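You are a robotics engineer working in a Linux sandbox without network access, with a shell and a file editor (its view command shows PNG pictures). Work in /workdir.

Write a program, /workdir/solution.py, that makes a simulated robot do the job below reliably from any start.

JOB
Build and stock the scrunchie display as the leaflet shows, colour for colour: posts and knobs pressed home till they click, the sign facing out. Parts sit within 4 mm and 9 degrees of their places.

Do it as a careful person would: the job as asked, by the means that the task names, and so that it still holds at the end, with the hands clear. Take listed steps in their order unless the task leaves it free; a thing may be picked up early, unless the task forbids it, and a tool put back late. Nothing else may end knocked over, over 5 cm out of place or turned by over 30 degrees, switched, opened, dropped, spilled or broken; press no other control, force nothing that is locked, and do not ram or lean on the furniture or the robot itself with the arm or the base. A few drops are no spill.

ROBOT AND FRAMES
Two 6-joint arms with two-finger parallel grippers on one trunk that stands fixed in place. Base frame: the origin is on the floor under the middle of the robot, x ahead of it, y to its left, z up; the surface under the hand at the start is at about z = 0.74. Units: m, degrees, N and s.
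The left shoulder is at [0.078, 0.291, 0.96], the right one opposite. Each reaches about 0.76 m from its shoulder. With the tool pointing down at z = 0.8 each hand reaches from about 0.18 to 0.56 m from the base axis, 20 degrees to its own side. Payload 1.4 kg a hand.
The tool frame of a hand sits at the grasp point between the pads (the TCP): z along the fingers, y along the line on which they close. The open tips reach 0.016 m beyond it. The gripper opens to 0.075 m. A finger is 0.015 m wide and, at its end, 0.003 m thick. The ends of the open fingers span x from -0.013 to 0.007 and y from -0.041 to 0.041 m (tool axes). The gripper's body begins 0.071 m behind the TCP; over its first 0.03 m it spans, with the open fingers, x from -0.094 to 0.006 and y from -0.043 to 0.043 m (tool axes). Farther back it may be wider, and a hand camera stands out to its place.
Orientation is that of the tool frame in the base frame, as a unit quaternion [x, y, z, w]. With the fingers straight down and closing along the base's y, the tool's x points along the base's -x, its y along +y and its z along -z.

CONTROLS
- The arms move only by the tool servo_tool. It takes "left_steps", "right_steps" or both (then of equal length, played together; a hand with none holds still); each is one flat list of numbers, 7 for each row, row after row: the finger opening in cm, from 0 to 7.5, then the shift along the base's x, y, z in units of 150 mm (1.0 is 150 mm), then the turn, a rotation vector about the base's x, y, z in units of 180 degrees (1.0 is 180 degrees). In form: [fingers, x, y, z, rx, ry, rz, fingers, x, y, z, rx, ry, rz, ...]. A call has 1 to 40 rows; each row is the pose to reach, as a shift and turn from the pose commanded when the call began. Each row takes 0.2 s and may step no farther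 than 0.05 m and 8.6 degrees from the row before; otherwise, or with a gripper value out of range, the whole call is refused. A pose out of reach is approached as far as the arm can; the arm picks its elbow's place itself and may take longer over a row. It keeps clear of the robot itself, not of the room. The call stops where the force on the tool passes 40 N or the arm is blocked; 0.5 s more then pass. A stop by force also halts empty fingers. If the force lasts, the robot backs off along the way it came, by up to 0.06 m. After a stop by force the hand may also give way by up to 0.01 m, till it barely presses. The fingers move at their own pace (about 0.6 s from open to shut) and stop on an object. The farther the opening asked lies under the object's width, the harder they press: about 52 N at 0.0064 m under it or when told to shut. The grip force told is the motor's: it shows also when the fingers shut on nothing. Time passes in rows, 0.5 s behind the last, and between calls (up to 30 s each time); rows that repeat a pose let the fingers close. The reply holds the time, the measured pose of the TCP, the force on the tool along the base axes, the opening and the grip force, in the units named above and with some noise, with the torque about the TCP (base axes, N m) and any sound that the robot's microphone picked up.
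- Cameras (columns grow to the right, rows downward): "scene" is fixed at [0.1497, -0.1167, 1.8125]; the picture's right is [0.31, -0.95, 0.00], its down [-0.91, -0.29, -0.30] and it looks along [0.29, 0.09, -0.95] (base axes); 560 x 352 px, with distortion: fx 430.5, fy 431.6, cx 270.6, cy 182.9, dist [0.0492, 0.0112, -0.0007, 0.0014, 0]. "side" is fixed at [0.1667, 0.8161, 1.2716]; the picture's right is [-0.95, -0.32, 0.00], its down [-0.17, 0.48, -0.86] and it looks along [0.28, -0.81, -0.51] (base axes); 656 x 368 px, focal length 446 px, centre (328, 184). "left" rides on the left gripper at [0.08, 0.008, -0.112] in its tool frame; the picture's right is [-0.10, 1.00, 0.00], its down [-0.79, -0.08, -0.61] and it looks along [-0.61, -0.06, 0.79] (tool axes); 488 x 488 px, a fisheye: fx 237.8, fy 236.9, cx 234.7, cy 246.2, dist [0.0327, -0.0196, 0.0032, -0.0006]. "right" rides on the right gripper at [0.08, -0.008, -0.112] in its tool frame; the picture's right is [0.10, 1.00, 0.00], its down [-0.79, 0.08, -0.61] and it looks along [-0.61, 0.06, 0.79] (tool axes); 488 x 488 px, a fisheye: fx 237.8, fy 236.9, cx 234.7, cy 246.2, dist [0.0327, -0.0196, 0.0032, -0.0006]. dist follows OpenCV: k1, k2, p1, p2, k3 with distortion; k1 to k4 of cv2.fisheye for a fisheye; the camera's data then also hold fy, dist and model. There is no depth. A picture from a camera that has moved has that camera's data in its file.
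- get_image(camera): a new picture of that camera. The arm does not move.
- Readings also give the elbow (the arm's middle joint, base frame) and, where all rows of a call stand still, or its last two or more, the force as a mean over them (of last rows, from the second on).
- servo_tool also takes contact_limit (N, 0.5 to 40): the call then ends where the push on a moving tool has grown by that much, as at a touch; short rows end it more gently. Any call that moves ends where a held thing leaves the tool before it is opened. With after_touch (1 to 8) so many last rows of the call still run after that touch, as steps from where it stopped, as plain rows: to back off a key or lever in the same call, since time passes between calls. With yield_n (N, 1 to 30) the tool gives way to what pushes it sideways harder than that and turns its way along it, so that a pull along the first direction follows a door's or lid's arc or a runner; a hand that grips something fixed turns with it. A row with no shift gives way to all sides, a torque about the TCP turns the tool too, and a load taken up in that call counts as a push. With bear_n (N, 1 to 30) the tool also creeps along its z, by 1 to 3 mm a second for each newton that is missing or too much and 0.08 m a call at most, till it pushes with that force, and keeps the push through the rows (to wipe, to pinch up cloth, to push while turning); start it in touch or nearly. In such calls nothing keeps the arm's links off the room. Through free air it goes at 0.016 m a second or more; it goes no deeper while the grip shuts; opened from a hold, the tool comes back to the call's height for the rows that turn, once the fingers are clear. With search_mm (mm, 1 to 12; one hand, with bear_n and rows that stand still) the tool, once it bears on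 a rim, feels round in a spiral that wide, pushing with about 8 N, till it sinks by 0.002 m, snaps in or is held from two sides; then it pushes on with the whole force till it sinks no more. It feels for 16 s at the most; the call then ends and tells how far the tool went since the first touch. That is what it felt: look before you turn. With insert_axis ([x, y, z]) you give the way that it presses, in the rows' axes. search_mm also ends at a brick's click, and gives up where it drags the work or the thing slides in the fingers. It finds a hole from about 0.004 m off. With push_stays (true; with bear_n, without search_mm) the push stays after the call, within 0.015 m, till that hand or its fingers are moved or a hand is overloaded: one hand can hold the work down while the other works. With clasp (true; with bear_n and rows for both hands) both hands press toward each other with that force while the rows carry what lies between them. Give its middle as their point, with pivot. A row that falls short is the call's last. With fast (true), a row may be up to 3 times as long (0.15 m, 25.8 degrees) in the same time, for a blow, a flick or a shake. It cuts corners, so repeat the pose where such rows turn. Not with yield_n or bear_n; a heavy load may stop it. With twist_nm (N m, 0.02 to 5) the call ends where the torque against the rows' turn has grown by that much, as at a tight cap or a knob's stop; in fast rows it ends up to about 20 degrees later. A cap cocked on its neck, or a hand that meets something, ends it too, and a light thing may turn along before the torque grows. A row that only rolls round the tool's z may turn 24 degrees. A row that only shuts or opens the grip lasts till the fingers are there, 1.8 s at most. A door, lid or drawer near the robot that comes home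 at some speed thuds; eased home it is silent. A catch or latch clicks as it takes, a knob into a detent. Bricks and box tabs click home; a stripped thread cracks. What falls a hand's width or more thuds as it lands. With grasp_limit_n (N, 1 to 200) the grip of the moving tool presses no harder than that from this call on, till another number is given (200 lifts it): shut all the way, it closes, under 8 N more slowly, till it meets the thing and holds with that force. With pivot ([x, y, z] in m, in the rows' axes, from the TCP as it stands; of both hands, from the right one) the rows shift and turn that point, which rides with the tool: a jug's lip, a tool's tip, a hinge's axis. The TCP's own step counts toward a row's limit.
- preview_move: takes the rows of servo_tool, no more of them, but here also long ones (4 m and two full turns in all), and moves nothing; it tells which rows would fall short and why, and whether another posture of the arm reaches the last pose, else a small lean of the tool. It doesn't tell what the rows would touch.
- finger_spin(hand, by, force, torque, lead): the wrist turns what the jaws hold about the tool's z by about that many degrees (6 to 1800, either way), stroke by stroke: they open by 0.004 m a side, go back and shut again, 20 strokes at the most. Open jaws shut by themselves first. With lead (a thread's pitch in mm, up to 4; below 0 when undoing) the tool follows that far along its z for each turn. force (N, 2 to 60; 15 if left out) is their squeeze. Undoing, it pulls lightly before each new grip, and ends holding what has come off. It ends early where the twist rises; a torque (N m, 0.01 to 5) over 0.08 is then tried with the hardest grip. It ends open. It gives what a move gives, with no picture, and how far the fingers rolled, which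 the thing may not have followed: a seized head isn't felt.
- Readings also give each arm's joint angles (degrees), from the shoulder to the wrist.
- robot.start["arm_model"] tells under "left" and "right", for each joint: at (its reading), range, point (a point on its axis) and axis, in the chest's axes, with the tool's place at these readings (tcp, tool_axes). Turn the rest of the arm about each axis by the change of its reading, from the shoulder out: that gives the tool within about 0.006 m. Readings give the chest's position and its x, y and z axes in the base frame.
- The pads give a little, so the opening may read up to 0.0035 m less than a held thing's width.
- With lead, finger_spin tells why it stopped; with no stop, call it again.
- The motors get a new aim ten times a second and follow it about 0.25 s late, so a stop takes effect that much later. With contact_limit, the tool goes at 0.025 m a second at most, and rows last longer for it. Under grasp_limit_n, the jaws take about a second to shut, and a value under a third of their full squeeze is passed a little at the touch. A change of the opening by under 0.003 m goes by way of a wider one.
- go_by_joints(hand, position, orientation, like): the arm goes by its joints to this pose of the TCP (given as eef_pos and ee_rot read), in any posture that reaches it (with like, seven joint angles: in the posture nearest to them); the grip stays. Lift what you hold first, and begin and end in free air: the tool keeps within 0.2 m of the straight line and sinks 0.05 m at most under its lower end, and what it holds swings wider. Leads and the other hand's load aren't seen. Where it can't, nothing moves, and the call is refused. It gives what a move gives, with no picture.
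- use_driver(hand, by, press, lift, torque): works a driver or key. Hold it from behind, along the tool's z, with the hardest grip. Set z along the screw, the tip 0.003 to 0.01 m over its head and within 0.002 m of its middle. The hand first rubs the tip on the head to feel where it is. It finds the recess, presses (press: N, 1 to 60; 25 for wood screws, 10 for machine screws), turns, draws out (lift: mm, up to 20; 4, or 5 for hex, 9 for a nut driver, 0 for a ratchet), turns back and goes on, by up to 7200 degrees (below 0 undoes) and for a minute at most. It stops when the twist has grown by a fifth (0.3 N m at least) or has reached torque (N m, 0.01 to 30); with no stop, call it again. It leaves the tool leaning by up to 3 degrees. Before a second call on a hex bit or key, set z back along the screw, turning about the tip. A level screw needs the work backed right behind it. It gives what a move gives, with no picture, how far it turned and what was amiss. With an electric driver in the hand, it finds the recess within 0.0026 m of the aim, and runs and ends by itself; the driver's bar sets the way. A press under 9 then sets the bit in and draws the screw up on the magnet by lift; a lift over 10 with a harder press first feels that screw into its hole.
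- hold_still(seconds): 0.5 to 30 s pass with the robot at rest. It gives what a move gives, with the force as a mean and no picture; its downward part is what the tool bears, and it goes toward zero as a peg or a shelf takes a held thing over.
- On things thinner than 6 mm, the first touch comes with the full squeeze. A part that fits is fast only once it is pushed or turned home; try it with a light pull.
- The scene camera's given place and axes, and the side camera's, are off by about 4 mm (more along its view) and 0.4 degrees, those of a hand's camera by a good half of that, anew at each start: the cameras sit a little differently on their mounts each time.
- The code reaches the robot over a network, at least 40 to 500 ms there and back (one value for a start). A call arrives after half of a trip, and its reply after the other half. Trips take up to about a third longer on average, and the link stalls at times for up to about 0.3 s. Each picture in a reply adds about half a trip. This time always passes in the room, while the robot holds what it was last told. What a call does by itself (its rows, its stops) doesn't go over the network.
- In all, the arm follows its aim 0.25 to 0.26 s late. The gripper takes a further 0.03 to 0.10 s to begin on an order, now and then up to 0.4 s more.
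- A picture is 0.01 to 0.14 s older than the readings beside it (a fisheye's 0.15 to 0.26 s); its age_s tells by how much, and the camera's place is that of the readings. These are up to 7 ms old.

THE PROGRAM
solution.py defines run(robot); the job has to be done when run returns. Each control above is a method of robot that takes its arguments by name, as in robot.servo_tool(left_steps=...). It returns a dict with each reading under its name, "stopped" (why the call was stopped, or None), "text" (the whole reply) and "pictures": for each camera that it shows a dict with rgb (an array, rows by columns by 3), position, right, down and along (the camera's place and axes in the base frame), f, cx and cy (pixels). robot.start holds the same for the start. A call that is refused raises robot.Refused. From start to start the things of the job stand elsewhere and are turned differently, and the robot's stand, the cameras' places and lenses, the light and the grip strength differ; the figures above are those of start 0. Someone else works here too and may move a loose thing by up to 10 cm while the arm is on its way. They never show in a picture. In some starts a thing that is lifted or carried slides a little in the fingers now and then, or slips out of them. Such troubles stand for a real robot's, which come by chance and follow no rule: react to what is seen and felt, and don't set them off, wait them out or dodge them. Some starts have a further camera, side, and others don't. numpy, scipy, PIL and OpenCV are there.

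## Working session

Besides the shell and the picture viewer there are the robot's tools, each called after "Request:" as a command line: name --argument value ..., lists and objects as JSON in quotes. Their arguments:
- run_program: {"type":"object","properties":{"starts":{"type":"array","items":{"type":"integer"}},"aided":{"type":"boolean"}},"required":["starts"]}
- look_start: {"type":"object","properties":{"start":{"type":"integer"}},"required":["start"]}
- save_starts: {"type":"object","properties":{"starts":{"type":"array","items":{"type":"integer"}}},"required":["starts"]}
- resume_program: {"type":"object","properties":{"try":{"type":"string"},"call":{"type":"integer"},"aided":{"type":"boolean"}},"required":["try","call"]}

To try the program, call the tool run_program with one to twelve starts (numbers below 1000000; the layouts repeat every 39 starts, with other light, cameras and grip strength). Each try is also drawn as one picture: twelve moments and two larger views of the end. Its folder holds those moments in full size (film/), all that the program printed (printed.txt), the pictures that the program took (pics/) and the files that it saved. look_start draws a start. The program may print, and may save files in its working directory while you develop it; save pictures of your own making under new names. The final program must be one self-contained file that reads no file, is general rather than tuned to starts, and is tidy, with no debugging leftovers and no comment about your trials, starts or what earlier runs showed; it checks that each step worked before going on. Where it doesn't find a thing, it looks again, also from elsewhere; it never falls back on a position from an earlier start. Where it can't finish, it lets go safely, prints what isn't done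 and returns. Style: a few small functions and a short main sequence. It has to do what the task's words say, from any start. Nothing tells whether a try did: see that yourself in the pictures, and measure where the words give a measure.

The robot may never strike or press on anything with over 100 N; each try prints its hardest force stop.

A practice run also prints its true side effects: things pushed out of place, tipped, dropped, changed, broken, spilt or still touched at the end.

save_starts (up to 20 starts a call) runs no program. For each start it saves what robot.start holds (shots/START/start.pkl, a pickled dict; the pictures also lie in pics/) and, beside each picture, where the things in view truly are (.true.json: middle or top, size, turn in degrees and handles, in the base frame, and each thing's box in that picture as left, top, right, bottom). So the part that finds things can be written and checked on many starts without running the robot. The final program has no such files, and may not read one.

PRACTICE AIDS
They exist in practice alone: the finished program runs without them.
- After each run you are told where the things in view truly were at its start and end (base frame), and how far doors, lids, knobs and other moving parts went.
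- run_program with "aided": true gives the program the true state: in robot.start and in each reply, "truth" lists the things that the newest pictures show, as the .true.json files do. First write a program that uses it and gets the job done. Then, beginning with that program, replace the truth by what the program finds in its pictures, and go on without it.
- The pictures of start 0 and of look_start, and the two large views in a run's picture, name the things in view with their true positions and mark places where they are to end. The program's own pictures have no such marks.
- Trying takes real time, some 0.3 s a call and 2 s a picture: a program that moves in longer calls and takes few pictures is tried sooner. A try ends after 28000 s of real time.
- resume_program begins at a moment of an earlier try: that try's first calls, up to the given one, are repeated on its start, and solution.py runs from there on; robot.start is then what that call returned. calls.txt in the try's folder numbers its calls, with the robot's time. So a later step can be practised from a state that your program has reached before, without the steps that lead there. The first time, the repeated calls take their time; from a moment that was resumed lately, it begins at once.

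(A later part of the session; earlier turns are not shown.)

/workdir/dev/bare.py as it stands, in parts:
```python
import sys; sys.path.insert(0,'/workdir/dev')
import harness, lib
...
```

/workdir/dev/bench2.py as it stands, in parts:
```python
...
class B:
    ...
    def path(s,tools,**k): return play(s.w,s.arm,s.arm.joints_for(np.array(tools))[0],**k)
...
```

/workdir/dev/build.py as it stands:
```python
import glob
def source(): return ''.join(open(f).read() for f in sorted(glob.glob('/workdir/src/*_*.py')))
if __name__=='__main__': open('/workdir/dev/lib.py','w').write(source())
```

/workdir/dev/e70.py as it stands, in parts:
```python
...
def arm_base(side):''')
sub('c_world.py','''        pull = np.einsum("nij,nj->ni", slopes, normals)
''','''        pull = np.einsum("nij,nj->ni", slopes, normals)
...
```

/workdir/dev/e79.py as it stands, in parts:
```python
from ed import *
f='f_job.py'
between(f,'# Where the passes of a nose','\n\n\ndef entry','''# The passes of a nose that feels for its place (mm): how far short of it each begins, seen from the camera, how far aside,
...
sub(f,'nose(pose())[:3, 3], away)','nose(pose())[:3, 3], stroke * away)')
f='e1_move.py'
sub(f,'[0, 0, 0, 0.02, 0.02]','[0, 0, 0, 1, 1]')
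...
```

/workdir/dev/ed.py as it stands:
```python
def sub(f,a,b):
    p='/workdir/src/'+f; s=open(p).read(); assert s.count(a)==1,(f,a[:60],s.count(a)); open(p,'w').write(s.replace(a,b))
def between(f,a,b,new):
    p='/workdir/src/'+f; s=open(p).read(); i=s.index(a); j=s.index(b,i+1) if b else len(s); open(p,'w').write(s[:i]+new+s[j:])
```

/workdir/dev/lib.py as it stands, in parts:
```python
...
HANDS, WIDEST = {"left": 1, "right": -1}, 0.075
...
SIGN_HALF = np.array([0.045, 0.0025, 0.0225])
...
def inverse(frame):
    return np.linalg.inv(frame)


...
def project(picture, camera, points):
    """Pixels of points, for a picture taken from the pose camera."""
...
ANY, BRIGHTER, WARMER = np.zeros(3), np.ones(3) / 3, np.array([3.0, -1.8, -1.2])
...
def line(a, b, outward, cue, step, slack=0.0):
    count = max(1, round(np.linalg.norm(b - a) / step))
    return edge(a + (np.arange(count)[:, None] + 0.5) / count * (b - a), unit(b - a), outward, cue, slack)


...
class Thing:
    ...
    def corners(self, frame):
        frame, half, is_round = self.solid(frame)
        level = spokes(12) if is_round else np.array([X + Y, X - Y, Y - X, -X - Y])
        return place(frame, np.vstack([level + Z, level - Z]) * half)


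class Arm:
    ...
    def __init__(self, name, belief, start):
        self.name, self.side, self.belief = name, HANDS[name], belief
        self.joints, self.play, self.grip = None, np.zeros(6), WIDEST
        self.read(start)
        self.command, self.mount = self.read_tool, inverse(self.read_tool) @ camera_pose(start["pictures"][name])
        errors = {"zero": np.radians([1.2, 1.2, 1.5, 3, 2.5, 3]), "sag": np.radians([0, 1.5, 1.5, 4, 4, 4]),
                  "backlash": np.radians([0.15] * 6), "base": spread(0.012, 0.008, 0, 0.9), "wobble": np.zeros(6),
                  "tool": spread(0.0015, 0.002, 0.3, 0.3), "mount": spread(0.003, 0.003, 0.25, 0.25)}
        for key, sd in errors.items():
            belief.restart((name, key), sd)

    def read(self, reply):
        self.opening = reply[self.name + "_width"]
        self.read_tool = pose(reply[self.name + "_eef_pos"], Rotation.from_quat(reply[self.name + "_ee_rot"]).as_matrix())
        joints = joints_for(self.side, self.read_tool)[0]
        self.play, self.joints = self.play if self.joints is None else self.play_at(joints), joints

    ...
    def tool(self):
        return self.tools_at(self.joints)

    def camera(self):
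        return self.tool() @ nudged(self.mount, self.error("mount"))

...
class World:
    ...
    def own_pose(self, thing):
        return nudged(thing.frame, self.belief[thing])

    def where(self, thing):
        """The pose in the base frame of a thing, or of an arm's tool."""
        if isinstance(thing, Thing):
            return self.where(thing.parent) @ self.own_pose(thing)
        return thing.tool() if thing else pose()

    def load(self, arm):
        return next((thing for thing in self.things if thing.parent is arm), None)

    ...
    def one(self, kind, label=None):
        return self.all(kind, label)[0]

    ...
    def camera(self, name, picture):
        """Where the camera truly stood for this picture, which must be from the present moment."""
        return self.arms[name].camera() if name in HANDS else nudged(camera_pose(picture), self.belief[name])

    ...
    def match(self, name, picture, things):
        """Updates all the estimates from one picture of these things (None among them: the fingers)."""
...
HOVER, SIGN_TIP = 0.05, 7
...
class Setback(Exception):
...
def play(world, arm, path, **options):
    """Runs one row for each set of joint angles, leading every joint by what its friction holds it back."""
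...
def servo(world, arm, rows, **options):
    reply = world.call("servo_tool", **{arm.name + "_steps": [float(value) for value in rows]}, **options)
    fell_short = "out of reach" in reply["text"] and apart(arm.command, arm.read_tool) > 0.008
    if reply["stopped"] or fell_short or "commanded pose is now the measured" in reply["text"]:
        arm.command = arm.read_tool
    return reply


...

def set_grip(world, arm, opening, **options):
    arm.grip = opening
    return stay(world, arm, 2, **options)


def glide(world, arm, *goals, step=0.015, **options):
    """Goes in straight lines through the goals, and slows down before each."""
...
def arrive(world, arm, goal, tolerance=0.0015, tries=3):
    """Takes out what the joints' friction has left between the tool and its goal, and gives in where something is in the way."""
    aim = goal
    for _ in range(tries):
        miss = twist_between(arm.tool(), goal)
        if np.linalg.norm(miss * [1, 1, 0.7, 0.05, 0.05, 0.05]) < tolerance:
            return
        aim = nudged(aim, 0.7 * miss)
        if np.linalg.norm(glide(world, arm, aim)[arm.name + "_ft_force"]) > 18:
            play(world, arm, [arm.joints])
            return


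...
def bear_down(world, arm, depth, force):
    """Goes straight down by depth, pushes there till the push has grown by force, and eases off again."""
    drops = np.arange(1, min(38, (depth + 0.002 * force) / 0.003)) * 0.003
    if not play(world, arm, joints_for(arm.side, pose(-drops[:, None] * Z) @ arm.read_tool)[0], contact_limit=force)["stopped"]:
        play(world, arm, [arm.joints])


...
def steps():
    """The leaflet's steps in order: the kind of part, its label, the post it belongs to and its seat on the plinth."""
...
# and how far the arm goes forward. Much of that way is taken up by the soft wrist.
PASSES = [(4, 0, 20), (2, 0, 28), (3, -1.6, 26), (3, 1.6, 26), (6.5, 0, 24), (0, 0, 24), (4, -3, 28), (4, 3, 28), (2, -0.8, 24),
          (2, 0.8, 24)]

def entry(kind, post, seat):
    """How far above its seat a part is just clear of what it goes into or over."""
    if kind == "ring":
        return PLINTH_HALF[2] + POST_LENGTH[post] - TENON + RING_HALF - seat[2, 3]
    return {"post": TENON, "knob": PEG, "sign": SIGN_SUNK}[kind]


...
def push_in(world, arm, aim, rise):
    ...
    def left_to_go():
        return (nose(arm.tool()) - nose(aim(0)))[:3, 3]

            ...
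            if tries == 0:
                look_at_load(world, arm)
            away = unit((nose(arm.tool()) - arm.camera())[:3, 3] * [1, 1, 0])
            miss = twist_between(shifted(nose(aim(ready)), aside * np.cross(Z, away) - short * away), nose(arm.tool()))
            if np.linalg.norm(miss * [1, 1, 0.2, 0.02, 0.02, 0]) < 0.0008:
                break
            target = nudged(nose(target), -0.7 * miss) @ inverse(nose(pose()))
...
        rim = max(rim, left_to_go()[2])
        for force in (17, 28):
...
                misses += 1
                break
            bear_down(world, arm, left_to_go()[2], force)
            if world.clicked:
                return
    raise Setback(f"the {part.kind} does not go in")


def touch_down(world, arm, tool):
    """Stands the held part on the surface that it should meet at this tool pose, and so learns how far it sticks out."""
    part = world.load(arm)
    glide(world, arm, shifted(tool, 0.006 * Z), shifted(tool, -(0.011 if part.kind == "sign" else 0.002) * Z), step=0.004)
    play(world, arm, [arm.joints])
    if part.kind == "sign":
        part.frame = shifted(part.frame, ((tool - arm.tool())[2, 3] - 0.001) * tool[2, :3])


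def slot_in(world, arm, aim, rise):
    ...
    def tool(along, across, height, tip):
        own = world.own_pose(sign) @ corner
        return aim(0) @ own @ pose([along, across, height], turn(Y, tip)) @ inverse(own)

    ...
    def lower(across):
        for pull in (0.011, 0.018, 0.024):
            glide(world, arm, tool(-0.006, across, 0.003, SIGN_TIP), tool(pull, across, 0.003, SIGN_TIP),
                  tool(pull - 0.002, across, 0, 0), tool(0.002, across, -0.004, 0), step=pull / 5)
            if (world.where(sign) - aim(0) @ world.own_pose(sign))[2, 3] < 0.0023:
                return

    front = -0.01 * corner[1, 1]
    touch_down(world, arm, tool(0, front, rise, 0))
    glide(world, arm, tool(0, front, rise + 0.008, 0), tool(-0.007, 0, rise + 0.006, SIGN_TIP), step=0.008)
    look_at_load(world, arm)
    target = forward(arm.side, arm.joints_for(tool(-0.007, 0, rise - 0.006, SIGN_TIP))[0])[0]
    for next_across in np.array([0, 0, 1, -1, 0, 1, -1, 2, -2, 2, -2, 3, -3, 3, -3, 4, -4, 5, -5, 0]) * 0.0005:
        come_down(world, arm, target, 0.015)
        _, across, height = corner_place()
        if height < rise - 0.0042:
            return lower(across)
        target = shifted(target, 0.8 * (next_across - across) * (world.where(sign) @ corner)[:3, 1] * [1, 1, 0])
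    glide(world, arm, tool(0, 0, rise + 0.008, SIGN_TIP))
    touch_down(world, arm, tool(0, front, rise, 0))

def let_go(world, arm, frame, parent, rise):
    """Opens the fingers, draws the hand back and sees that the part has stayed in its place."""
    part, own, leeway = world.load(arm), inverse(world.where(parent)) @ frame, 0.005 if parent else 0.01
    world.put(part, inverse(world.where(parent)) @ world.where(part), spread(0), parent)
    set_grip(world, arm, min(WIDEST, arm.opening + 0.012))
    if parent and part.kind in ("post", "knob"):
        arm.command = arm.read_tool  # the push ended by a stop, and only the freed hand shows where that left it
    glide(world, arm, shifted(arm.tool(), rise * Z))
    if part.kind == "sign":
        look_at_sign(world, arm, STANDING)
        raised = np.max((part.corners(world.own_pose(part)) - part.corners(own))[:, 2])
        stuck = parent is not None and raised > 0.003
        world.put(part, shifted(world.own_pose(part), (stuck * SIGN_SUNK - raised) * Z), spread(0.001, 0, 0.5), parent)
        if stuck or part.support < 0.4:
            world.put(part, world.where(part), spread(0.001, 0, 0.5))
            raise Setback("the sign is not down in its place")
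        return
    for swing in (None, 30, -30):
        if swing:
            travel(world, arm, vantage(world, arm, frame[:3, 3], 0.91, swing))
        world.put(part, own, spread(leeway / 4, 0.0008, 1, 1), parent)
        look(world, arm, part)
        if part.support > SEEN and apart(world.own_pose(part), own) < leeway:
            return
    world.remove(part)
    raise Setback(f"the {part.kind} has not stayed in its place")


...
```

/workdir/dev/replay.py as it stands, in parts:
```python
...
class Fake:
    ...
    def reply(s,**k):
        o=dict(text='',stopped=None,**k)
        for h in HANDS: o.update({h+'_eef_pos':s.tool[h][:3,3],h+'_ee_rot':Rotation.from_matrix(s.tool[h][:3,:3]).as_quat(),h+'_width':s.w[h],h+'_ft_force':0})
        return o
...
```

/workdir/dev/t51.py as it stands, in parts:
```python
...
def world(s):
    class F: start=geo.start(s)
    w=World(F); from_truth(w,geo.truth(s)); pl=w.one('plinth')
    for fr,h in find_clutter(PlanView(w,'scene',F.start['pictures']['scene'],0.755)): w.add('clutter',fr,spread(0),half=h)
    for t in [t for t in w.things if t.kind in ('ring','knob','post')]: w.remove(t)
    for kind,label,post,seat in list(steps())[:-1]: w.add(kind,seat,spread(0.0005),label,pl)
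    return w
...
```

View /workdir/tmp/a.png

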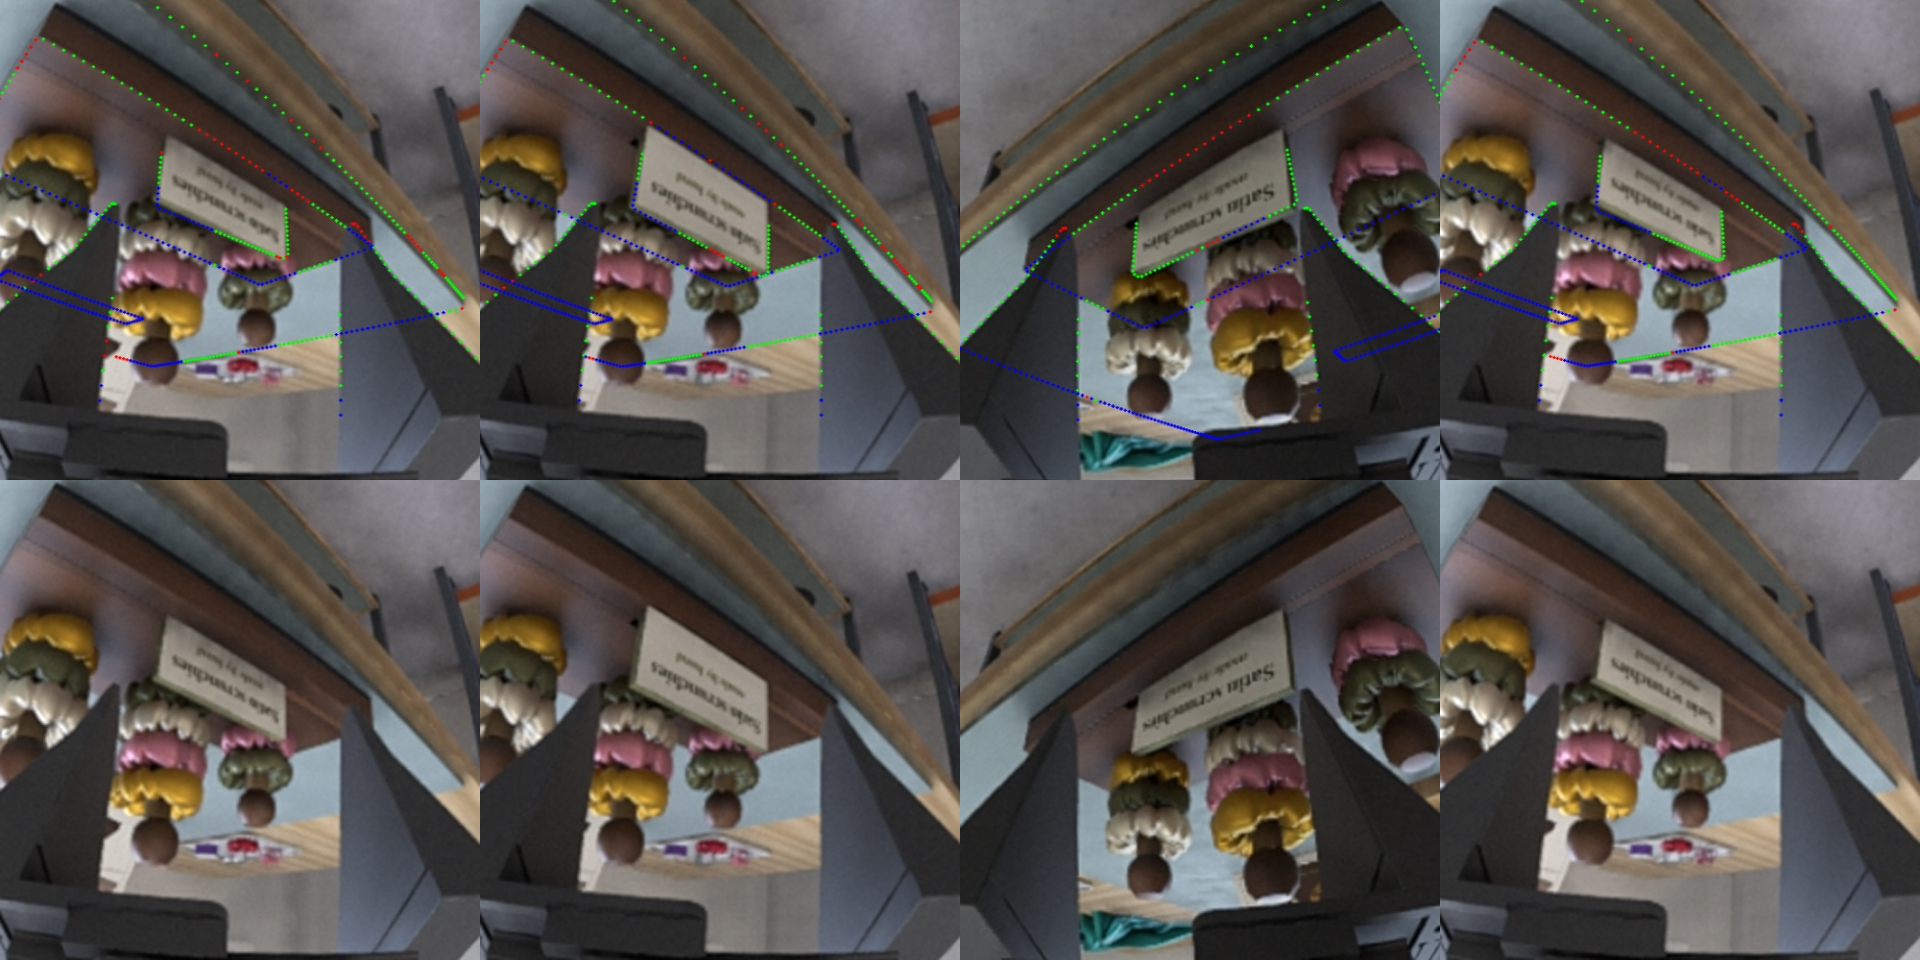

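```bash
cd /workdir; export OMP_NUM_THREADS=1 OPENBLAS_NUM_THREADS=1; cat > dev/t91.py <<'E'
import sys; sys.path.insert(0,'/workdir/dev')
import pickle, glob, lib, numpy as np, cv2, re, os
from lib import *
cases=[]
for t in sorted(glob.glob('/workdir/runs/0[34]*/trace.txt')):
    d=os.path.dirname(t); L=open(t).read().split('\n'); armed=False
    for l in L:
        if '  slot ' in l: armed=True; continue
        m=re.match(r'\s*(\d+)\s+(left|right)\s+sig ',l)
        if m and armed:
            f=glob.glob(f'{d}/snap/{int(m[1]):03d}_*.pkl')
            if not f: continue
            try: w,name,pic,_=pickle.load(open(f[0],'rb'))
            except Exception as e: continue
            if w.one('sign').held: continue
            armed=False; cases.append(f[0])
print(len(cases)); pickle.dump(cases,open('/workdir/tmp/signcases.pkl','wb'))
ims=[]
for f in cases:
    w,name,pic,_=pickle.load(open(f,'rb')); s=w.one('sign')
    c=project(pic,w.camera(name,pic),w.where(s)[:3,3]).round().astype(int)
    im=cv2.resize(pic['rgb'][max(0,c[1]-60):c[1]+60,c[0]-60:c[0]+60,::-1],(300,300),interpolation=cv2.INTER_CUBIC)[::-1,::-1].copy()
    cv2.putText(im,f.split('/')[3][:12].replace('start','')+f.split('/')[3][12:]+' '+os.path.basename(f)[:3],(3,16),0,0.55,(0,0,255),2); ims.append(im)
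while len(ims)%6: ims.append(0*ims[0])
cv2.imwrite('/workdir/tmp/a.png',np.vstack([np.hstack(ims[i:i+6]) for i in range(0,len(ims),6)]))
E
python dev/t91.py
```

```text
18
```

View /workdir/tmp/a.png

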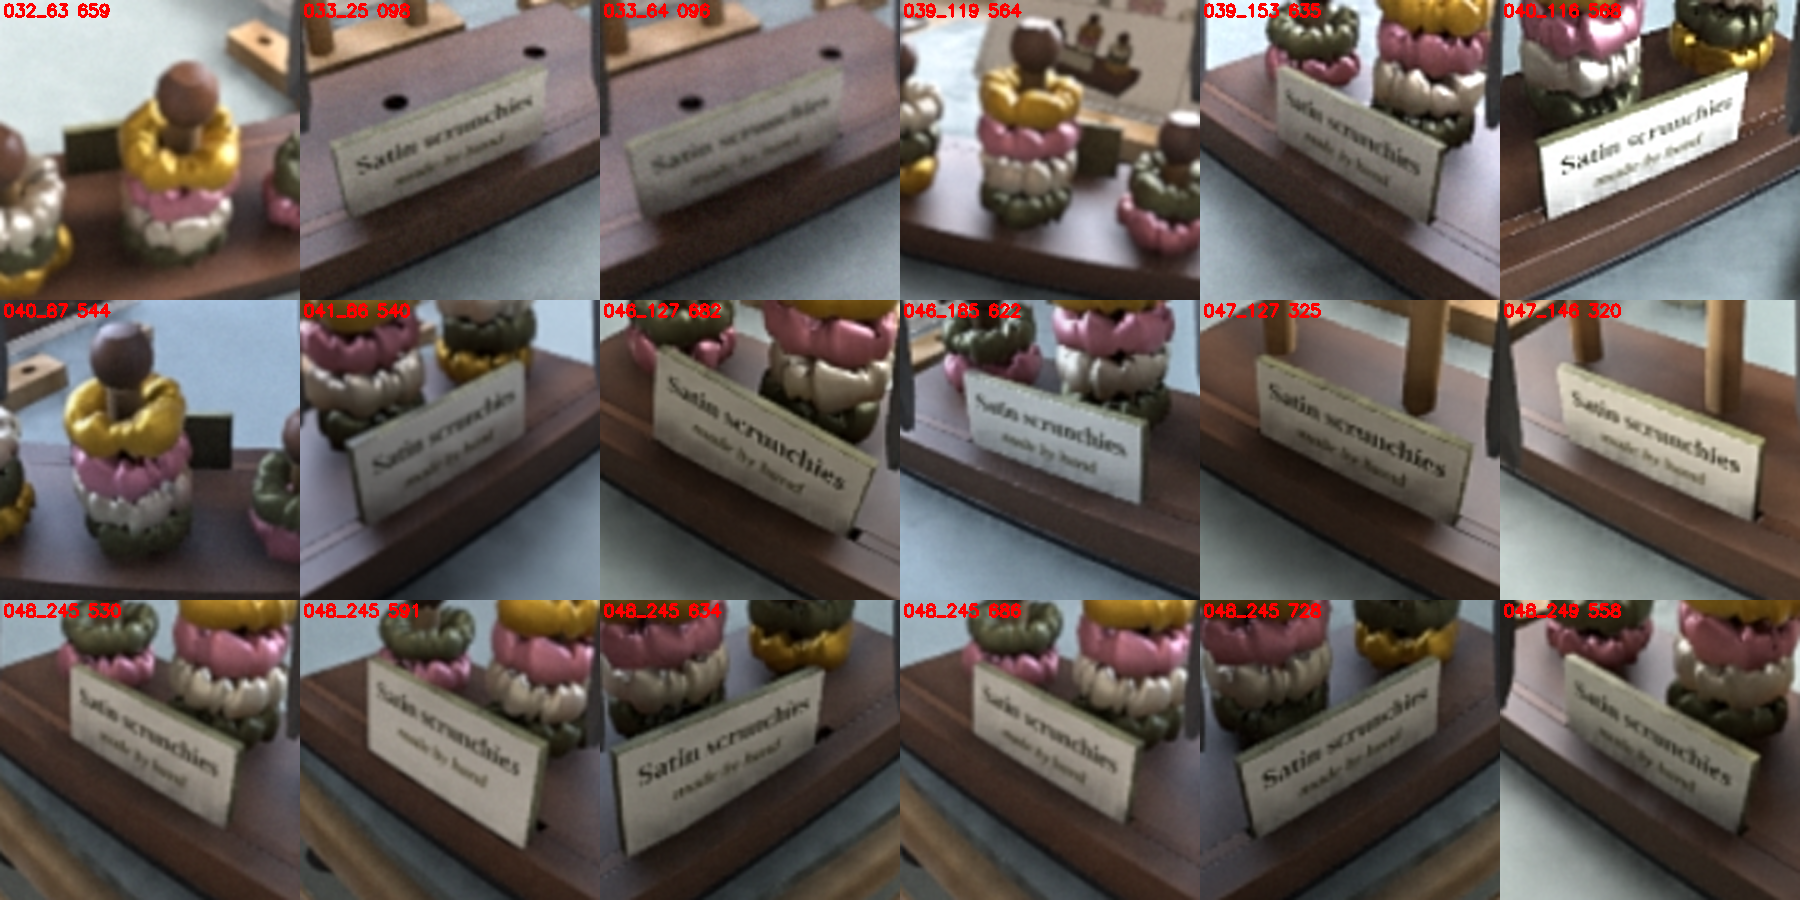

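```bash
cd /workdir; export OMP_NUM_THREADS=1 OPENBLAS_NUM_THREADS=1; cat > dev/t92.py <<'E'
import sys; sys.path.insert(0,'/workdir/dev')
import pickle, glob, lib, numpy as np, cv2, re, os
from lib import *
old=lib.sign_outline
def new(eye,sunk):
    rows=[]
    for a,b in ((X,Y),(X,Z),(Y,Z)):
        arm=np.cross(a,b)*SIGN_HALF
        for face,other in [(i*a,j*b) for i in (1,-1) for j in (1,-1)]:
            mid=(face+other)*SIGN_HALF
            shows=[(eye-mid)@n>0 for n in (face,other)]
            if shows[0]!=shows[1]: rows.append(line(mid-arm,mid+arm,face+other,ANY,0.003))
            elif sunk and shows[0] and mid[1]<0: rows.append(line(mid-arm,mid+arm,mid*[1,0,1],-BRIGHTER,0.003))
    return [part[part[:,2]>=sunk-SIGN_HALF[2]] for part in rows]
seat=list(steps())[-1][3]
for f in pickle.load(open('/workdir/tmp/signcases.pkl','rb')):
    out=[]
    for v in (old,new):
        lib.sign_outline=v
        w,name,pic,_=pickle.load(open(f,'rb')); s=w.one('sign'); pl=w.one('plinth')
        w.match(name,pic,[None,w.one('mat'),pl,w.one('rack')]); w.match(name,pic,[s])
        own=inverse(w.where(pl))@w.where(s); d=(s.corners(own)-s.corners(seat))[:,2]*1000
        out.append(f"max {d.max():5.1f} mean {d.mean():5.1f} x {1000*own[0,3]:5.1f} sup {s.support:.2f}")
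    print(f.split('/')[3],os.path.basename(f)[:3],' | '.join(out))
E
python dev/t92.py
```

```text
032_start63 659 max  -0.6 mean  -1.4 x  -0.2 sup 0.74 | max  -0.6 mean  -1.4 x  -0.2 sup 0.74
033_start25 098 max   0.7 mean   0.5 x  -0.8 sup 0.72 | max   0.5 mean   0.4 x  -0.2 sup 0.65
033_start64 096 max   1.6 mean   1.3 x  -0.8 sup 0.64 | max   1.4 mean   1.1 x  -0.6 sup 0.45
039_start119 564 max  -1.9 mean  -2.4 x   0.7 sup 0.87 | max  -1.9 mean  -2.4 x   0.7 sup 0.87
039_start153 635 max   0.5 mean  -0.1 x  -0.5 sup 0.82 | max   4.9 mean   4.5 x  -0.6 sup 0.67
040_start116 568 max  -2.3 mean  -2.5 x   1.1 sup 0.86 | max   1.1 mean   1.1 x   0.4 sup 0.78
040_start87 544 max  -1.3 mean  -1.7 x  -1.0 sup 0.87 | max  -1.3 mean  -1.7 x  -1.0 sup 0.87
041_start86 540 max   0.9 mean   0.6 x   0.2 sup 0.87 | max   5.7 mean   4.4 x   0.4 sup 0.70
046_start127 682 max  10.3 mean   5.3 x  -1.6 sup 0.85 | max  10.1 mean   5.1 x  -2.0 sup 0.72
046_start185 622 max   1.4 mean   1.2 x   0.3 sup 0.72 | max   1.3 mean   1.3 x  -0.4 sup 0.50
047_start127 325 max   1.0 mean   0.7 x  -0.1 sup 0.86 | max   0.7 mean   0.6 x  -0.4 sup 0.67
047_start146 320 max   2.5 mean   2.1 x  -2.4 sup 0.80 | max   3.0 mean   2.6 x  -0.3 sup 0.77
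048_start245 530 max   3.5 mean   0.2 x  -1.6 sup 0.76 | max   2.3 mean   1.6 x   0.9 sup 0.66
048_start245 591 max  11.1 mean  10.0 x  -1.5 sup 0.69 | max  10.2 mean   9.8 x   1.0 sup 0.71
048_start245 634 max   6.1 mean   3.5 x  -7.3 sup 0.72 | max  10.9 mean   5.4 x  -8.1 sup 0.73
048_start245 686 max   3.2 mean  -0.2 x  -3.6 sup 0.80 | max   0.9 mean   0.8 x  -1.1 sup 0.68
048_start245 728 max   1.0 mean   0.6 x   0.6 sup 0.85 | max   0.7 mean   0.5 x   0.8 sup 0.84
048_start249 558 max   0.3 mean   0.0 x  -2.7 sup 0.80 | max   2.4 mean  -7.0 x  -2.6 sup 0.33
```

```bash
cd /workdir; grep -h -A1 "contact_limit" runs/04[678]*/trace.txt | grep -v "^--" | grep -v " text " | awk '/contact_limit/{a=$0;next} /bear_down/{print a" || "$0}' | sed -E "s/servo (left|right) \{'contact_limit': ([0-9]+)\} stopped.*heard/\1 \2/; s/ \[\] / /" | cut -c1-150; sed -n '/^49[89]\|^50[0-9]\|^51[0-4]/p' runs/048_start249/trace.txt | grep " text " | cut -c1-300 | head -5
```

```text
 56   right 17 snap w 0.0141 F [0.7, -0.4, -1.8] ||  56 bear_down [ -2.9   1.1 -16.7] rot [-1.1  1.8  0. ] pass 0
145   right 17 None w 0.0141 F [0.3, -0.1, 1.2] || 145 bear_down [ 0.8  1.9 -1.9] rot [0.  0.9 0.3] pass 0
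170   right 17 snap w 0.0141 F [0.3, 1.0, -1.3] || 170 bear_down [  0.5   2.5 -19.2] rot [-0.8  1.6 -0.2] pass 4
195   right 17 snap w 0.0142 F [-0.6, 0.4, -0.1] || 195 bear_down [ -0.2   1.  -18.6] rot [-0.7  1.4 -0.1] pass 0
562   right 17 None w 0.0254 F [1.6, 0.9, 12.5] || 563 bear_down [-2.6  1.2 -9.9] rot [-0.5  1.4  0.3] pass 8
591   right 17 snap w 0.0258 F [0.6, 0.8, 15.0] || 592 bear_down [ -0.7   2.  -11.6] rot [0.1 0.4 0. ] pass 0
640   right 17 pop w 0.0253 F [1.5, 0.3, 1.7] || 640 bear_down [-0.9  0.3 -3.9] rot [-0.4  2.4  0.1] pass 4
641   right 28 snap w 0.0253 F [-2.9, -2.3, 24.8] || 642 bear_down [ -1.2   1.2 -10.2] rot [-0.5  2.3 -0.2] pass 4
 57   left 17 None w 0.0139 F [-0.3, -0.4, -0.6] ||  57 bear_down [ -1.1  -0.3 -17.1] rot [ 0.5  2.5 -0.4] pass 0
 91   left 17 snap w 0.0139 F [0.2, 0.2, -0.5] ||  91 bear_down [ -1.4   0.2 -16.8] rot [0.9 1.7 1.1] pass 1
117   left 17 snap w 0.0139 F [0.0, -0.7, -0.7] || 117 bear_down [ -2.7  -0.1 -16.8] rot [0.1 1.6 0.1] pass 0
425   left 17 None w 0.0252 F [-7.8, 0.5, 1.4] || 425 bear_down [-1.7  1.  -9.1] rot [0.3 2.1 0.3] pass 0
478   right 17 None w 0.0257 F [-4.7, -6.1, 14.0] || 479 bear_down [ 0.9  0.  -9.8] rot [-1.6  1.5 -0.5] pass 0
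507   right 17 None w 0.0252 F [-1.9, -3.5, 13.7] || 508 bear_down [-1.4  1.  -9.4] rot [-1.5  1.9 -0.4] pass 0
 59   right 17 None w 0.0141 F [-1.9, -1.1, -1.2] ||  59 bear_down [ -4.3   0.2 -17.3] rot [-2.1  3.5  0.4] pass 0
 87   right 17 snap w 0.0142 F [-1.1, -0.2, -0.9] ||  87 bear_down [ -2.4   1.3 -17.7] rot [-1.5  3.2 -0.3] pass 0
114   right 17 snap w 0.0142 F [-1.2, 1.0, 0.3] || 114 bear_down [ -0.7   0.5 -18.6] rot [-1.1  3.3 -0.2] pass 0
203   right 17 None w 0.0254 F [1.9, 1.9, 11.3] || 204 bear_down [-2.3  0.4 -8.9] rot [-2.1  3.   0.2] pass 4
255   right 17 None w 0.0253 F [1.4, 1.0, 16.4] || 256 bear_down [-0.7  1.  -9.5] rot [-2.3  1.8 -0.2] pass 4
284   right 17 None w 0.0245 F [-1.2, -1.2, 17.6] || 285 bear_down [-2.5  1.7 -8.6] rot [-0.6  3.3  0.3] pass 0
 57   left 17 None w 0.0139 F [0.3, -0.3, 0.3] ||  57 bear_down [ -1.8  -1.8 -17.7] rot [ 0.6  3.6 -0.9] pass 0
 83   left 17 snap w 0.0139 F [-0.9, -0.4, -1.9] ||  83 bear_down [ -1.7  -1.4 -17.2] rot [1.  3.2 0.3] pass 0
108   left 17 snap w 0.0139 F [-0.5, 0.2, -1.7] || 108 bear_down [ -3.5   0.4 -16.9] rot [1.3 3.6 0.3] pass 0
174   left 17 pop w 0.0255 F [0.3, 0.2, -0.5] || 174 bear_down [-2.8 -0.2 -9.3] rot [1.4 4.4 0.3] pass 0
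175   left 28 snap w 0.0255 F [-13.6, 3.4, 22.3] || 176 bear_down [ -2.1  -1.5 -10.4] rot [0.8 3.5 0.8] pass 0
205   right 17 None w 0.0252 F [-7.9, -7.9, 8.7] || 206 bear_down [  2.2   1.7 -10.3] rot [-1.6  1.5  0. ] pass 0
 56   left 17 snap w 0.014 F [-0.1, -0.8, -1.6] ||  56 bear_down [ -2.6   0.8 -17.2] rot [ 2.4  2.9 -0.5] pass 0
 81   left 17 snap w 0.0144 F [-0.9, -0.2, -1.4] ||  81 bear_down [ -2.    1.2 -17.6] rot [2.6 2.5 0.1] pass 0
106   left 17 None w 0.014 F [-1.2, 1.1, -1.3] || 106 bear_down [ -2.3   0.9 -17.3] rot [ 2.1  2.9 -0.2] pass 0
407   right 17 None w 0.0252 F [0.1, 0.6, 14.5] || 408 bear_down [-0.5 -0.2 -9.6] rot [-2.6  2.  -0. ] pass 0
463   right 17 None w 0.0252 F [-2.1, -0.8, -2.2] || 463 bear_down [ -0.8   0.  -10.1] rot [-3.1  4.  -0.6] pass 5
489   left 17 None w 0.0256 F [-1.7, 1.7, 13.0] || 490 bear_down [ -2.1  -1.1 -10. ] rot [2.5 1.8 0.1] pass 0
 55   left 17 None w 0.0139 F [0.6, 0.7, -2.1] ||  55 bear_down [ -2.1  -0.4 -17.4] rot [2.5 2.5 0.4] pass 0
 85   left 17 snap w 0.0139 F [-0.2, 2.1, -2.0] ||  85 bear_down [ -0.8   0.  -17.4] rot [3.2 2.9 0.1] pass 1
118   left 17 snap w 0.0139 F [-0.1, 0.1, -0.8] || 118 bear_down [ -1.3  -0.6 -18.1] rot [4.4 2.3 0.7] pass 1
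427   right 17 None w 0.025 F [-0.1, -0.2, 13.3] || 428 bear_down [ -0.9   2.1 -10. ] rot [-3.2  3.4 -0.5] pass 1
461   right 17 pop w 0.0256 F [0.5, 0.4, 1.5] || 461 bear_down [ -0.6   0.8 -10.2] rot [-2.9  3.6  0.3] pass 1
462   right 28 snap w 0.0256 F [-4.6, -3.2, 25.6] || 463 bear_down [  0.1   0.8 -10.8] rot [-1.6  2.2  0.6] pass 1
499   right 17 pop w 0.0252 F [-0.1, -1.2, 2.8] || 499 bear_down [-0.8  1.3 -9.7] rot [-5.1  1.4 -1.3] pass 1
500   right 28 None w 0.0252 F [-0.7, -0.8, 1.4] || 500 bear_down [-1.1  0.9 -9.1] rot [-4.6  0.9 -1.7] pass 1
507   right 17 pop w 0.0252 F [-0.1, 0.1, 2.6] || 507 bear_down [-0.7  0.8 -9.4] rot [-5.3  1.9 -0.9] pass 1
508   right 28 None w 0.0252 F [-0.7, 0.2, 0.9] || 508 bear_down [-0.7  0.4 -9.4] rot [-4.7  1.5 -1.2] pass 1
513   right 17 None w 0.025 F [0.2, -0.4, -0.3] || 513 bear_down [-1.2  1.  -9.8] rot [-5.4  1.9 -1.1] pass 1
```

```bash
cd /workdir; grep -H "heard pop" runs/0{39,40,41,46,47,48}*/trace.txt | sed -E 's/stopped.*heard/heard/' | cut -c1-130; grep -h "heard" runs/0{39,40,41,46,47,48}*/trace.txt | sed -E 's/.*heard (.*) w .*/\1/' | sort | uniq -c; sed -n '/^49[7-9]\|^50[0-9]\|^51[0-7]/p' runs/048_start249/trace.txt | grep -E "heard|text" | cut -c1-250
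```

```text
runs/041_start86/trace.txt:436   servo left {'contact_limit': 17} heard pop w 0.0255 F [-0.4, 0.1, 0.7] []
runs/046_start127/trace.txt:640   servo right {'contact_limit': 17} heard pop w 0.0253 F [1.5, 0.3, 1.7] []
runs/047_start146/trace.txt:174   servo left {'contact_limit': 17} heard pop w 0.0255 F [0.3, 0.2, -0.5] []
runs/048_start249/trace.txt:461   servo right {'contact_limit': 17} heard pop w 0.0256 F [0.5, 0.4, 1.5] []
runs/048_start249/trace.txt:499   servo right {'contact_limit': 17} heard pop w 0.0252 F [-0.1, -1.2, 2.8] []
runs/048_start249/trace.txt:507   servo right {'contact_limit': 17} heard pop w 0.0252 F [-0.1, 0.1, 2.6] []
    501 None
      6 pop
     74 snap
498   servo right {} stopped  heard snap w 0.0252 F [-0.6, -2.6, 5.3] []
499   servo right {'contact_limit': 17} stopped the commanded pose now lies on the  heard pop w 0.0252 F [-0.1, -1.2, 2.8] []
500   servo right {'contact_limit': 28} stopped the commanded pose now lies on the  heard None w 0.0252 F [-0.7, -0.8, 1.4] []
506   servo right {} stopped  heard snap w 0.0252 F [1.1, -1.3, 5.8] []
507   servo right {'contact_limit': 17} stopped the commanded pose now lies on the  heard pop w 0.0252 F [-0.1, 0.1, 2.6] []
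508   servo right {'contact_limit': 28} stopped the commanded pose now lies on the  heard None w 0.0252 F [-0.7, 0.2, 0.9] []
512   servo right {} stopped  heard snap w 0.0252 F [0.4, -1.6, 4.5] []
513   servo right {'contact_limit': 17} stopped the commanded pose now lies on the  heard None w 0.025 F [0.2, -0.4, -0.3] []
```

```bash
cd /workdir; for r in 046_start127 046_start185 048_start245 048_start249; do echo $r; grep -E "MISS (take|travel)" runs/$r/trace.txt | python -c "
import sys,re
o=[]
for l in sys.stdin:
    n=int(l.split()[0]); z=[float(v) for v in re.findall(r'-?\d+\.',l.split('[')[1].split(']')[0])]; o.append(f'{n}:{z[2]:.0f}')
print(len(o),' '.join(o[::max(1,len(o)//28)]))"; done; grep -h "commanded pose" runs/048*/trace.txt | cut -c1-330 | sed -E 's/^ *[0-9]+//' | sort | uniq -c | sort -rn | head -3
```

```text
046_start127
20 187:-7 284:-6 295:-6 310:-4 568:-9 571:-11 579:-9 582:-9 597:-11 600:-12 605:-12 608:-11 647:-12 651:-9 654:-15 657:-12 662:-11 666:-11 679:-12 686:-10
046_start185
21 76:-6 263:-7 312:-6 431:-3 443:-0 484:-9 487:-9 495:-7 498:-7 513:-17 514:-6 521:-8 524:-6 530:-7 542:-9 545:-7 554:-4 562:-9 568:-6 577:-9 589:-7
048_start245
17 302:-7 413:-8 416:-9 425:-7 495:-7 598:-6 606:-7 609:-6 616:-7 631:-6 638:-7 639:-6 697:-8 700:-6 703:-7 725:-6 729:-6
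048_start249
13 90:-6 320:-4 359:-2 433:-9 436:-7 444:-6 447:-8 468:-10 469:-8 472:-10 480:-9 483:-13 484:-10
      1    servo right {'contact_limit': 28} stopped the commanded pose now lies on the  heard None w 0.0252 F [-0.7, 0.2, 0.9] []
      1    servo right {'contact_limit': 28} stopped the commanded pose now lies on the  heard None w 0.0252 F [-0.7, -0.8, 1.4] []
      1    servo right {'contact_limit': 17} stopped the commanded pose now lies on the  heard pop w 0.0256 F [0.5, 0.4, 1.5] []
```

```bash
cd /workdir/dev; export OMP_NUM_THREADS=1 OPENBLAS_NUM_THREADS=1; cp -r ../src ../bak/src_048; cat > e80.py <<'E'
from ed import *
f='f_job.py'
between(f,'PASSES = [','\n\n\ndef entry','''PASSES = [(4, 0, 20), (2, 0, 28), (0, 0, 24), (2, -1.6, 28), (2, 1.6, 28), (6, 0, 24), (3, -3, 28), (3, 3, 28),
          (4.5, -1.2, 26), (4.5, 1.2, 26), (-0.5, -1.4, 24), (-0.5, 1.4, 24)]
# Where the sign's corner feels for the slot (mm across it), and how far and how high it is then drawn along the slot.
TAPS = [0, 0, 0.6, 1.2, -0.5, -1, 0.3, 0.9, 1.8, 2.4, -0.4, -1.4, -2, -2.6, 0.4, 1.4, 3.2, -0.2, -1.7, -3.2]
DRAWS = [(11, 3), (18, 6), (24, 4.5)]''')
sub(f,'''        rim = max(rim, left_to_go()[2])
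''','''        if world.clicked:
            return relax(world, arm)
        rim = max(rim, left_to_go()[2])
''')
sub(f,'''        for pull in (0.011, 0.018, 0.024):
            glide(world, arm, tool(-0.006, across, 0.003, SIGN_TIP), tool(pull, across, 0.003, SIGN_TIP),
''','''        for pull, height in np.array(DRAWS) / 1000:
            glide(world, arm, tool(-0.006, across, height, SIGN_TIP), tool(pull, across, height, SIGN_TIP),
''')
sub(f,'np.array([0, 0, 1, -1, 0, 1, -1, 2, -2, 2, -2, 3, -3, 3, -3, 4, -4, 5, -5, 0]) * 0.0005:','np.array(TAPS) / 1000:')
sub(f,'''step=0.004)
    play(world, arm, [arm.joints])''','''step=0.004)
    relax(world, arm)''')
sub(f,'''    set_grip(world, arm, min(WIDEST, arm.opening + 0.012))
    if parent and part.kind in ("post", "knob"):
        arm.command = arm.read_tool  # the push ended by a stop, and only the freed hand shows where that left it
''','''    halted, felt_height = arm.halted, (world.own_pose(part) - own)[2, 3]
    set_grip(world, arm, min(WIDEST, arm.opening + 0.012))
    if halted:
        arm.command = arm.read_tool  # only the freed hand shows where a stop has left the command
''')
sub(f,'stuck = parent is not None and raised > 0.003','stuck = parent is not None and raised > 0.003 and raised + felt_height > 0.0075')
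f='e1_move.py'
sub(f,'''    fell_short = ''','''    arm.halted = bool(reply["stopped"])
    fell_short = ''')
sub(f,'if reply["stopped"] or fell_short','if arm.halted or fell_short')
sub(f,'''def set_grip(''','''def relax(world, arm):
    """Stops pushing, and stays where the tool has got to."""
    play(world, arm, [arm.joints])


def set_grip(''')
sub(f,'''            play(world, arm, [arm.joints])
            return
''','''            return relax(world, arm)
''')
sub(f,'''contact_limit=force)["stopped"]:
        play(world, arm, [arm.joints])''','''contact_limit=force)["stopped"]:
        relax(world, arm)''')
sub('c_world.py','self.joints, self.play, self.grip = None, np.zeros(6), WIDEST','self.joints, self.play, self.grip, self.halted = None, np.zeros(6), WIDEST, False')
E
python e80.py; python build.py; grep -n "\[arm.joints\])" lib.py; grep -n "def push_in" -A36 lib.py; grep -n "def let_go" -A20 lib.py; python -m pyflakes lib.py 2>&1 | head
```

```text
1019:    play(world, arm, [arm.joints])
1502:def push_in(world, arm, aim, rise):
1503-    """Sets the nose of a post or knob down just short of its place, feels forward till it sinks in and presses it till
1504-    it clicks. Pressing on the rim would turn the part in the fingers."""
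1505-    part, ready, rim, misses, world.clicked = world.load(arm), rise + 0.005, rise, 0, False
1506-    target = forward(arm.side, arm.joints_for(aim(ready))[0])[0]
1507-
1508-    def nose(tool):
1509-        return tool @ world.own_pose(part) @ pose(-NOSE[part.kind] * Z)
1510-
1511-    def left_to_go():
1512-        return (nose(arm.tool()) - nose(aim(0)))[:3, 3]
1513-
1514-    for _ in PASSES:
1515-        short, aside, stroke = np.array(PASSES[misses]) / 1000
1516-        for tries in range(3):
1517-            come_down(world, arm, target, 0.01)
1518-            if tries == 0:
1519-                look_at_load(world, arm)
1520-            away = unit((nose(arm.tool()) - arm.camera())[:3, 3] * [1, 1, 0])
1521-            miss = twist_between(shifted(nose(aim(ready)), aside * np.cross(Z, away) - short * away), nose(arm.tool()))
1522-            if np.linalg.norm(miss * [1, 1, 0.2, 0.02, 0.02, 0]) < 0.0008:
1523-                break
1524-            target = nudged(nose(target), -0.7 * miss) @ inverse(nose(pose()))
1525-        feel_forward(world, arm, target, nose(pose())[:3, 3], stroke * away)
1526-        if world.clicked:
1527-            return relax(world, arm)
1528-        rim = max(rim, left_to_go()[2])
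1529-        for force in (17, 28):
1530-            if left_to_go()[2] > rim - 0.0043 or np.linalg.norm(left_to_go()[:2]) > 0.008:
1531-                misses += 1
1532-                break
1533-            bear_down(world, arm, left_to_go()[2], force)
1534-            if world.clicked:
1535-                return
1536-    raise Setback(f"the {part.kind} does not go in")
1537-
1538-
1583:def let_go(world, arm, frame, parent, rise):
1584-    """Opens the fingers, draws the hand back and sees that the part has stayed in its place."""
1585-    part, own, leeway = world.load(arm), inverse(world.where(parent)) @ frame, 0.005 if parent else 0.01
1586-    world.put(part, inverse(world.where(parent)) @ world.where(part), spread(0), parent)
1587-    halted, felt_height = arm.halted, (world.own_pose(part) - own)[2, 3]
1588-    set_grip(world, arm, min(WIDEST, arm.opening + 0.012))
1589-    if halted:
1590-        arm.command = arm.read_tool  # only the freed hand shows where a stop has left the command
1591-    glide(world, arm, shifted(arm.tool(), rise * Z))
1592-    if part.kind == "sign":
1593-        look_at_sign(world, arm, STANDING)
1594-        raised = np.max((part.corners(world.own_pose(part)) - part.corners(own))[:, 2])
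1595-        stuck = parent is not None and raised > 0.003 and raised + felt_height > 0.0075
1596-        world.put(part, shifted(world.own_pose(part), (stuck * SIGN_SUNK - raised) * Z), spread(0.001, 0, 0.5), parent)
1597-        if stuck or part.support < 0.4:
1598-            world.put(part, world.where(part), spread(0.001, 0, 0.5))
1599-            raise Setback("the sign is not down in its place")
1600-        return
1601-    for swing in (None, 30, -30):
1602-        if swing:
1603-            travel(world, arm, vantage(world, arm, frame[:3, 3], 0.91, swing))
python3.13: No module named pyflakes
```

Request:
run_program --starts '[250,253]'

```text
start 250: the program ran to its end; ended at 1007 s after 539 calls; force stops 0; side effects: none; picture: runs/049_start250/film.png
truly, at the start (base frame, m): display plinth middle [0.372, 0.13, 0.766], turned -90.0 degrees; pink sample scrunchie middle [0.222, 0.518, 0.75], turned -32.0 degrees; green sample scrunchie middle [0.498, -0.24, 0.76], turned -170.0 degrees; green sample scrunchie middle [0.566, 0.425, 0.762], turned -3.0 degrees; cream sample scrunchie middle [0.389, -0.277, 0.75], turned 164.0 degrees; pink sample scrunchie middle [0.363, 0.439, 0.762], turned 46.0 degrees; gold sample scrunchie middle [0.276, 0.15, 0.762], turned -1.0 degrees; gold sample scrunchie middle [0.45, 0.321, 0.762], turned -1.0 degrees; green sample scrunchie middle [0.275, -0.139, 0.762], turned 168.0 degrees; cream sample scrunchie middle [0.526, 0.295, 0.762], turned -14.0 degrees; name sign middle [0.517, 0.005, 0.778], turned -90.0 degrees; short post middle [0.517, 0.17, 0.79], turned -90.0 degrees; post knob middle [0.277, 0.009, 0.764], turned 126.0 degrees; tall post middle [0.517, 0.11, 0.81], turned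 -90.0 degrees; post knob middle [0.364, -0.12, 0.764], turned -90.0 degrees; medium post middle [0.517, 0.23, 0.8], turned -90.0 degrees
truly, at the end (base frame, m): display plinth middle [0.372, 0.13, 0.766], turned -90.0 degrees; pink sample scrunchie middle [0.388, 0.211, 0.79], turned -93.0 degrees; green sample scrunchie middle [0.389, 0.05, 0.809], turned -17.0 degrees; green sample scrunchie middle [0.388, 0.13, 0.79], turned -43.0 degrees; cream sample scrunchie middle [0.389, 0.129, 0.809], turned -175.0 degrees; pink sample scrunchie middle [0.389, 0.13, 0.829], turned -5.0 degrees; gold sample scrunchie middle [0.388, 0.129, 0.848], turned 121.0 degrees; gold sample scrunchie middle [0.389, 0.05, 0.79], turned -30.0 degrees; green sample scrunchie middle [0.387, 0.211, 0.809], turned -93.0 degrees; cream sample scrunchie middle [0.388, 0.051, 0.829], turned -115.0 degrees; name sign middle [0.335, 0.13, 0.792], turned -90.0 degrees; short post middle [0.388, 0.21, 0.798], turned -87.0 degrees; post knob middle [0.388, 0.13, 0.877], turned -174.0 degrees; tall post middle [0.388, 0.13, 0.818], turned -92.0 degrees; post knob middle [0.388, 0.21, 0.837], turned -50.0 degrees; medium post middle [0.388, 0.05, 0.808], turned -110.0 degrees
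171 Setback: things have moved about the ring
calls 539 real 1555

start 253: the program ran to its end; ended at 1045 s after 585 calls; force stops 0; side effects: none; picture: runs/049_start253/film.png
truly, at the start (base frame, m): display plinth middle [0.336, 0.136, 0.766], turned 2.0 degrees; pink sample scrunchie middle [0.229, 0.339, 0.762], turned -151.0 degrees; green sample scrunchie middle [0.29, -0.141, 0.762], turned 112.0 degrees; green sample scrunchie middle [0.355, 0.362, 0.762], turned 6.0 degrees; cream sample scrunchie middle [0.246, -0.009, 0.762], turned -105.0 degrees; pink sample scrunchie middle [0.229, 0.468, 0.75], turned -49.0 degrees; gold sample scrunchie middle [0.276, -0.224, 0.762], turned -172.0 degrees; gold sample scrunchie middle [0.455, 0.427, 0.762], turned -128.0 degrees; green sample scrunchie middle [0.418, -0.105, 0.762], turned 136.0 degrees; cream sample scrunchie middle [0.468, 0.324, 0.762], turned -118.0 degrees; name sign middle [0.517, -0.045, 0.778], turned -90.0 degrees; short post middle [0.517, 0.12, 0.79], turned -90.0 degrees; post knob middle [0.477, 0.004, 0.764], turned -113.0 degrees; tall post middle [0.517, 0.06, 0.81], turned -90.0 degrees; post knob middle [0.354, -0.312, 0.752], turned -16.0 degrees; medium post middle [0.517, 0.18, 0.8], turned -90.0 degrees
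truly, at the end (base frame, m): display plinth middle [0.336, 0.136, 0.766], turned 2.0 degrees; pink sample scrunchie middle [0.257, 0.149, 0.79], turned 171.0 degrees; green sample scrunchie middle [0.336, 0.152, 0.79], turned 144.0 degrees; green sample scrunchie middle [0.415, 0.154, 0.809], turned -30.0 degrees; cream sample scrunchie middle [0.335, 0.153, 0.809], turned -143.0 degrees; pink sample scrunchie middle [0.337, 0.151, 0.829], turned -180.0 degrees; gold sample scrunchie middle [0.336, 0.151, 0.848], turned -134.0 degrees; gold sample scrunchie middle [0.416, 0.155, 0.79], turned -163.0 degrees; green sample scrunchie middle [0.255, 0.149, 0.809], turned -153.0 degrees; cream sample scrunchie middle [0.416, 0.154, 0.829], turned -137.0 degrees; name sign middle [0.337, 0.099, 0.792], turned 2.0 degrees; short post middle [0.256, 0.149, 0.798], turned -70.0 degrees; post knob middle [0.336, 0.152, 0.877], turned -71.0 degrees; tall post middle [0.336, 0.152, 0.818], turned -98.0 degrees; post knob middle [0.256, 0.149, 0.837], turned 105.0 degrees; medium post middle [0.416, 0.155, 0.808], turned -97.0 degrees
253 Setback: things have moved about the ring
  return _methods._mean(a, axis=axis, dtype=dtype,
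  ret = ret.dtype.type(ret / rcount)
  ret = um.true_divide(
calls 585 real 1690
```

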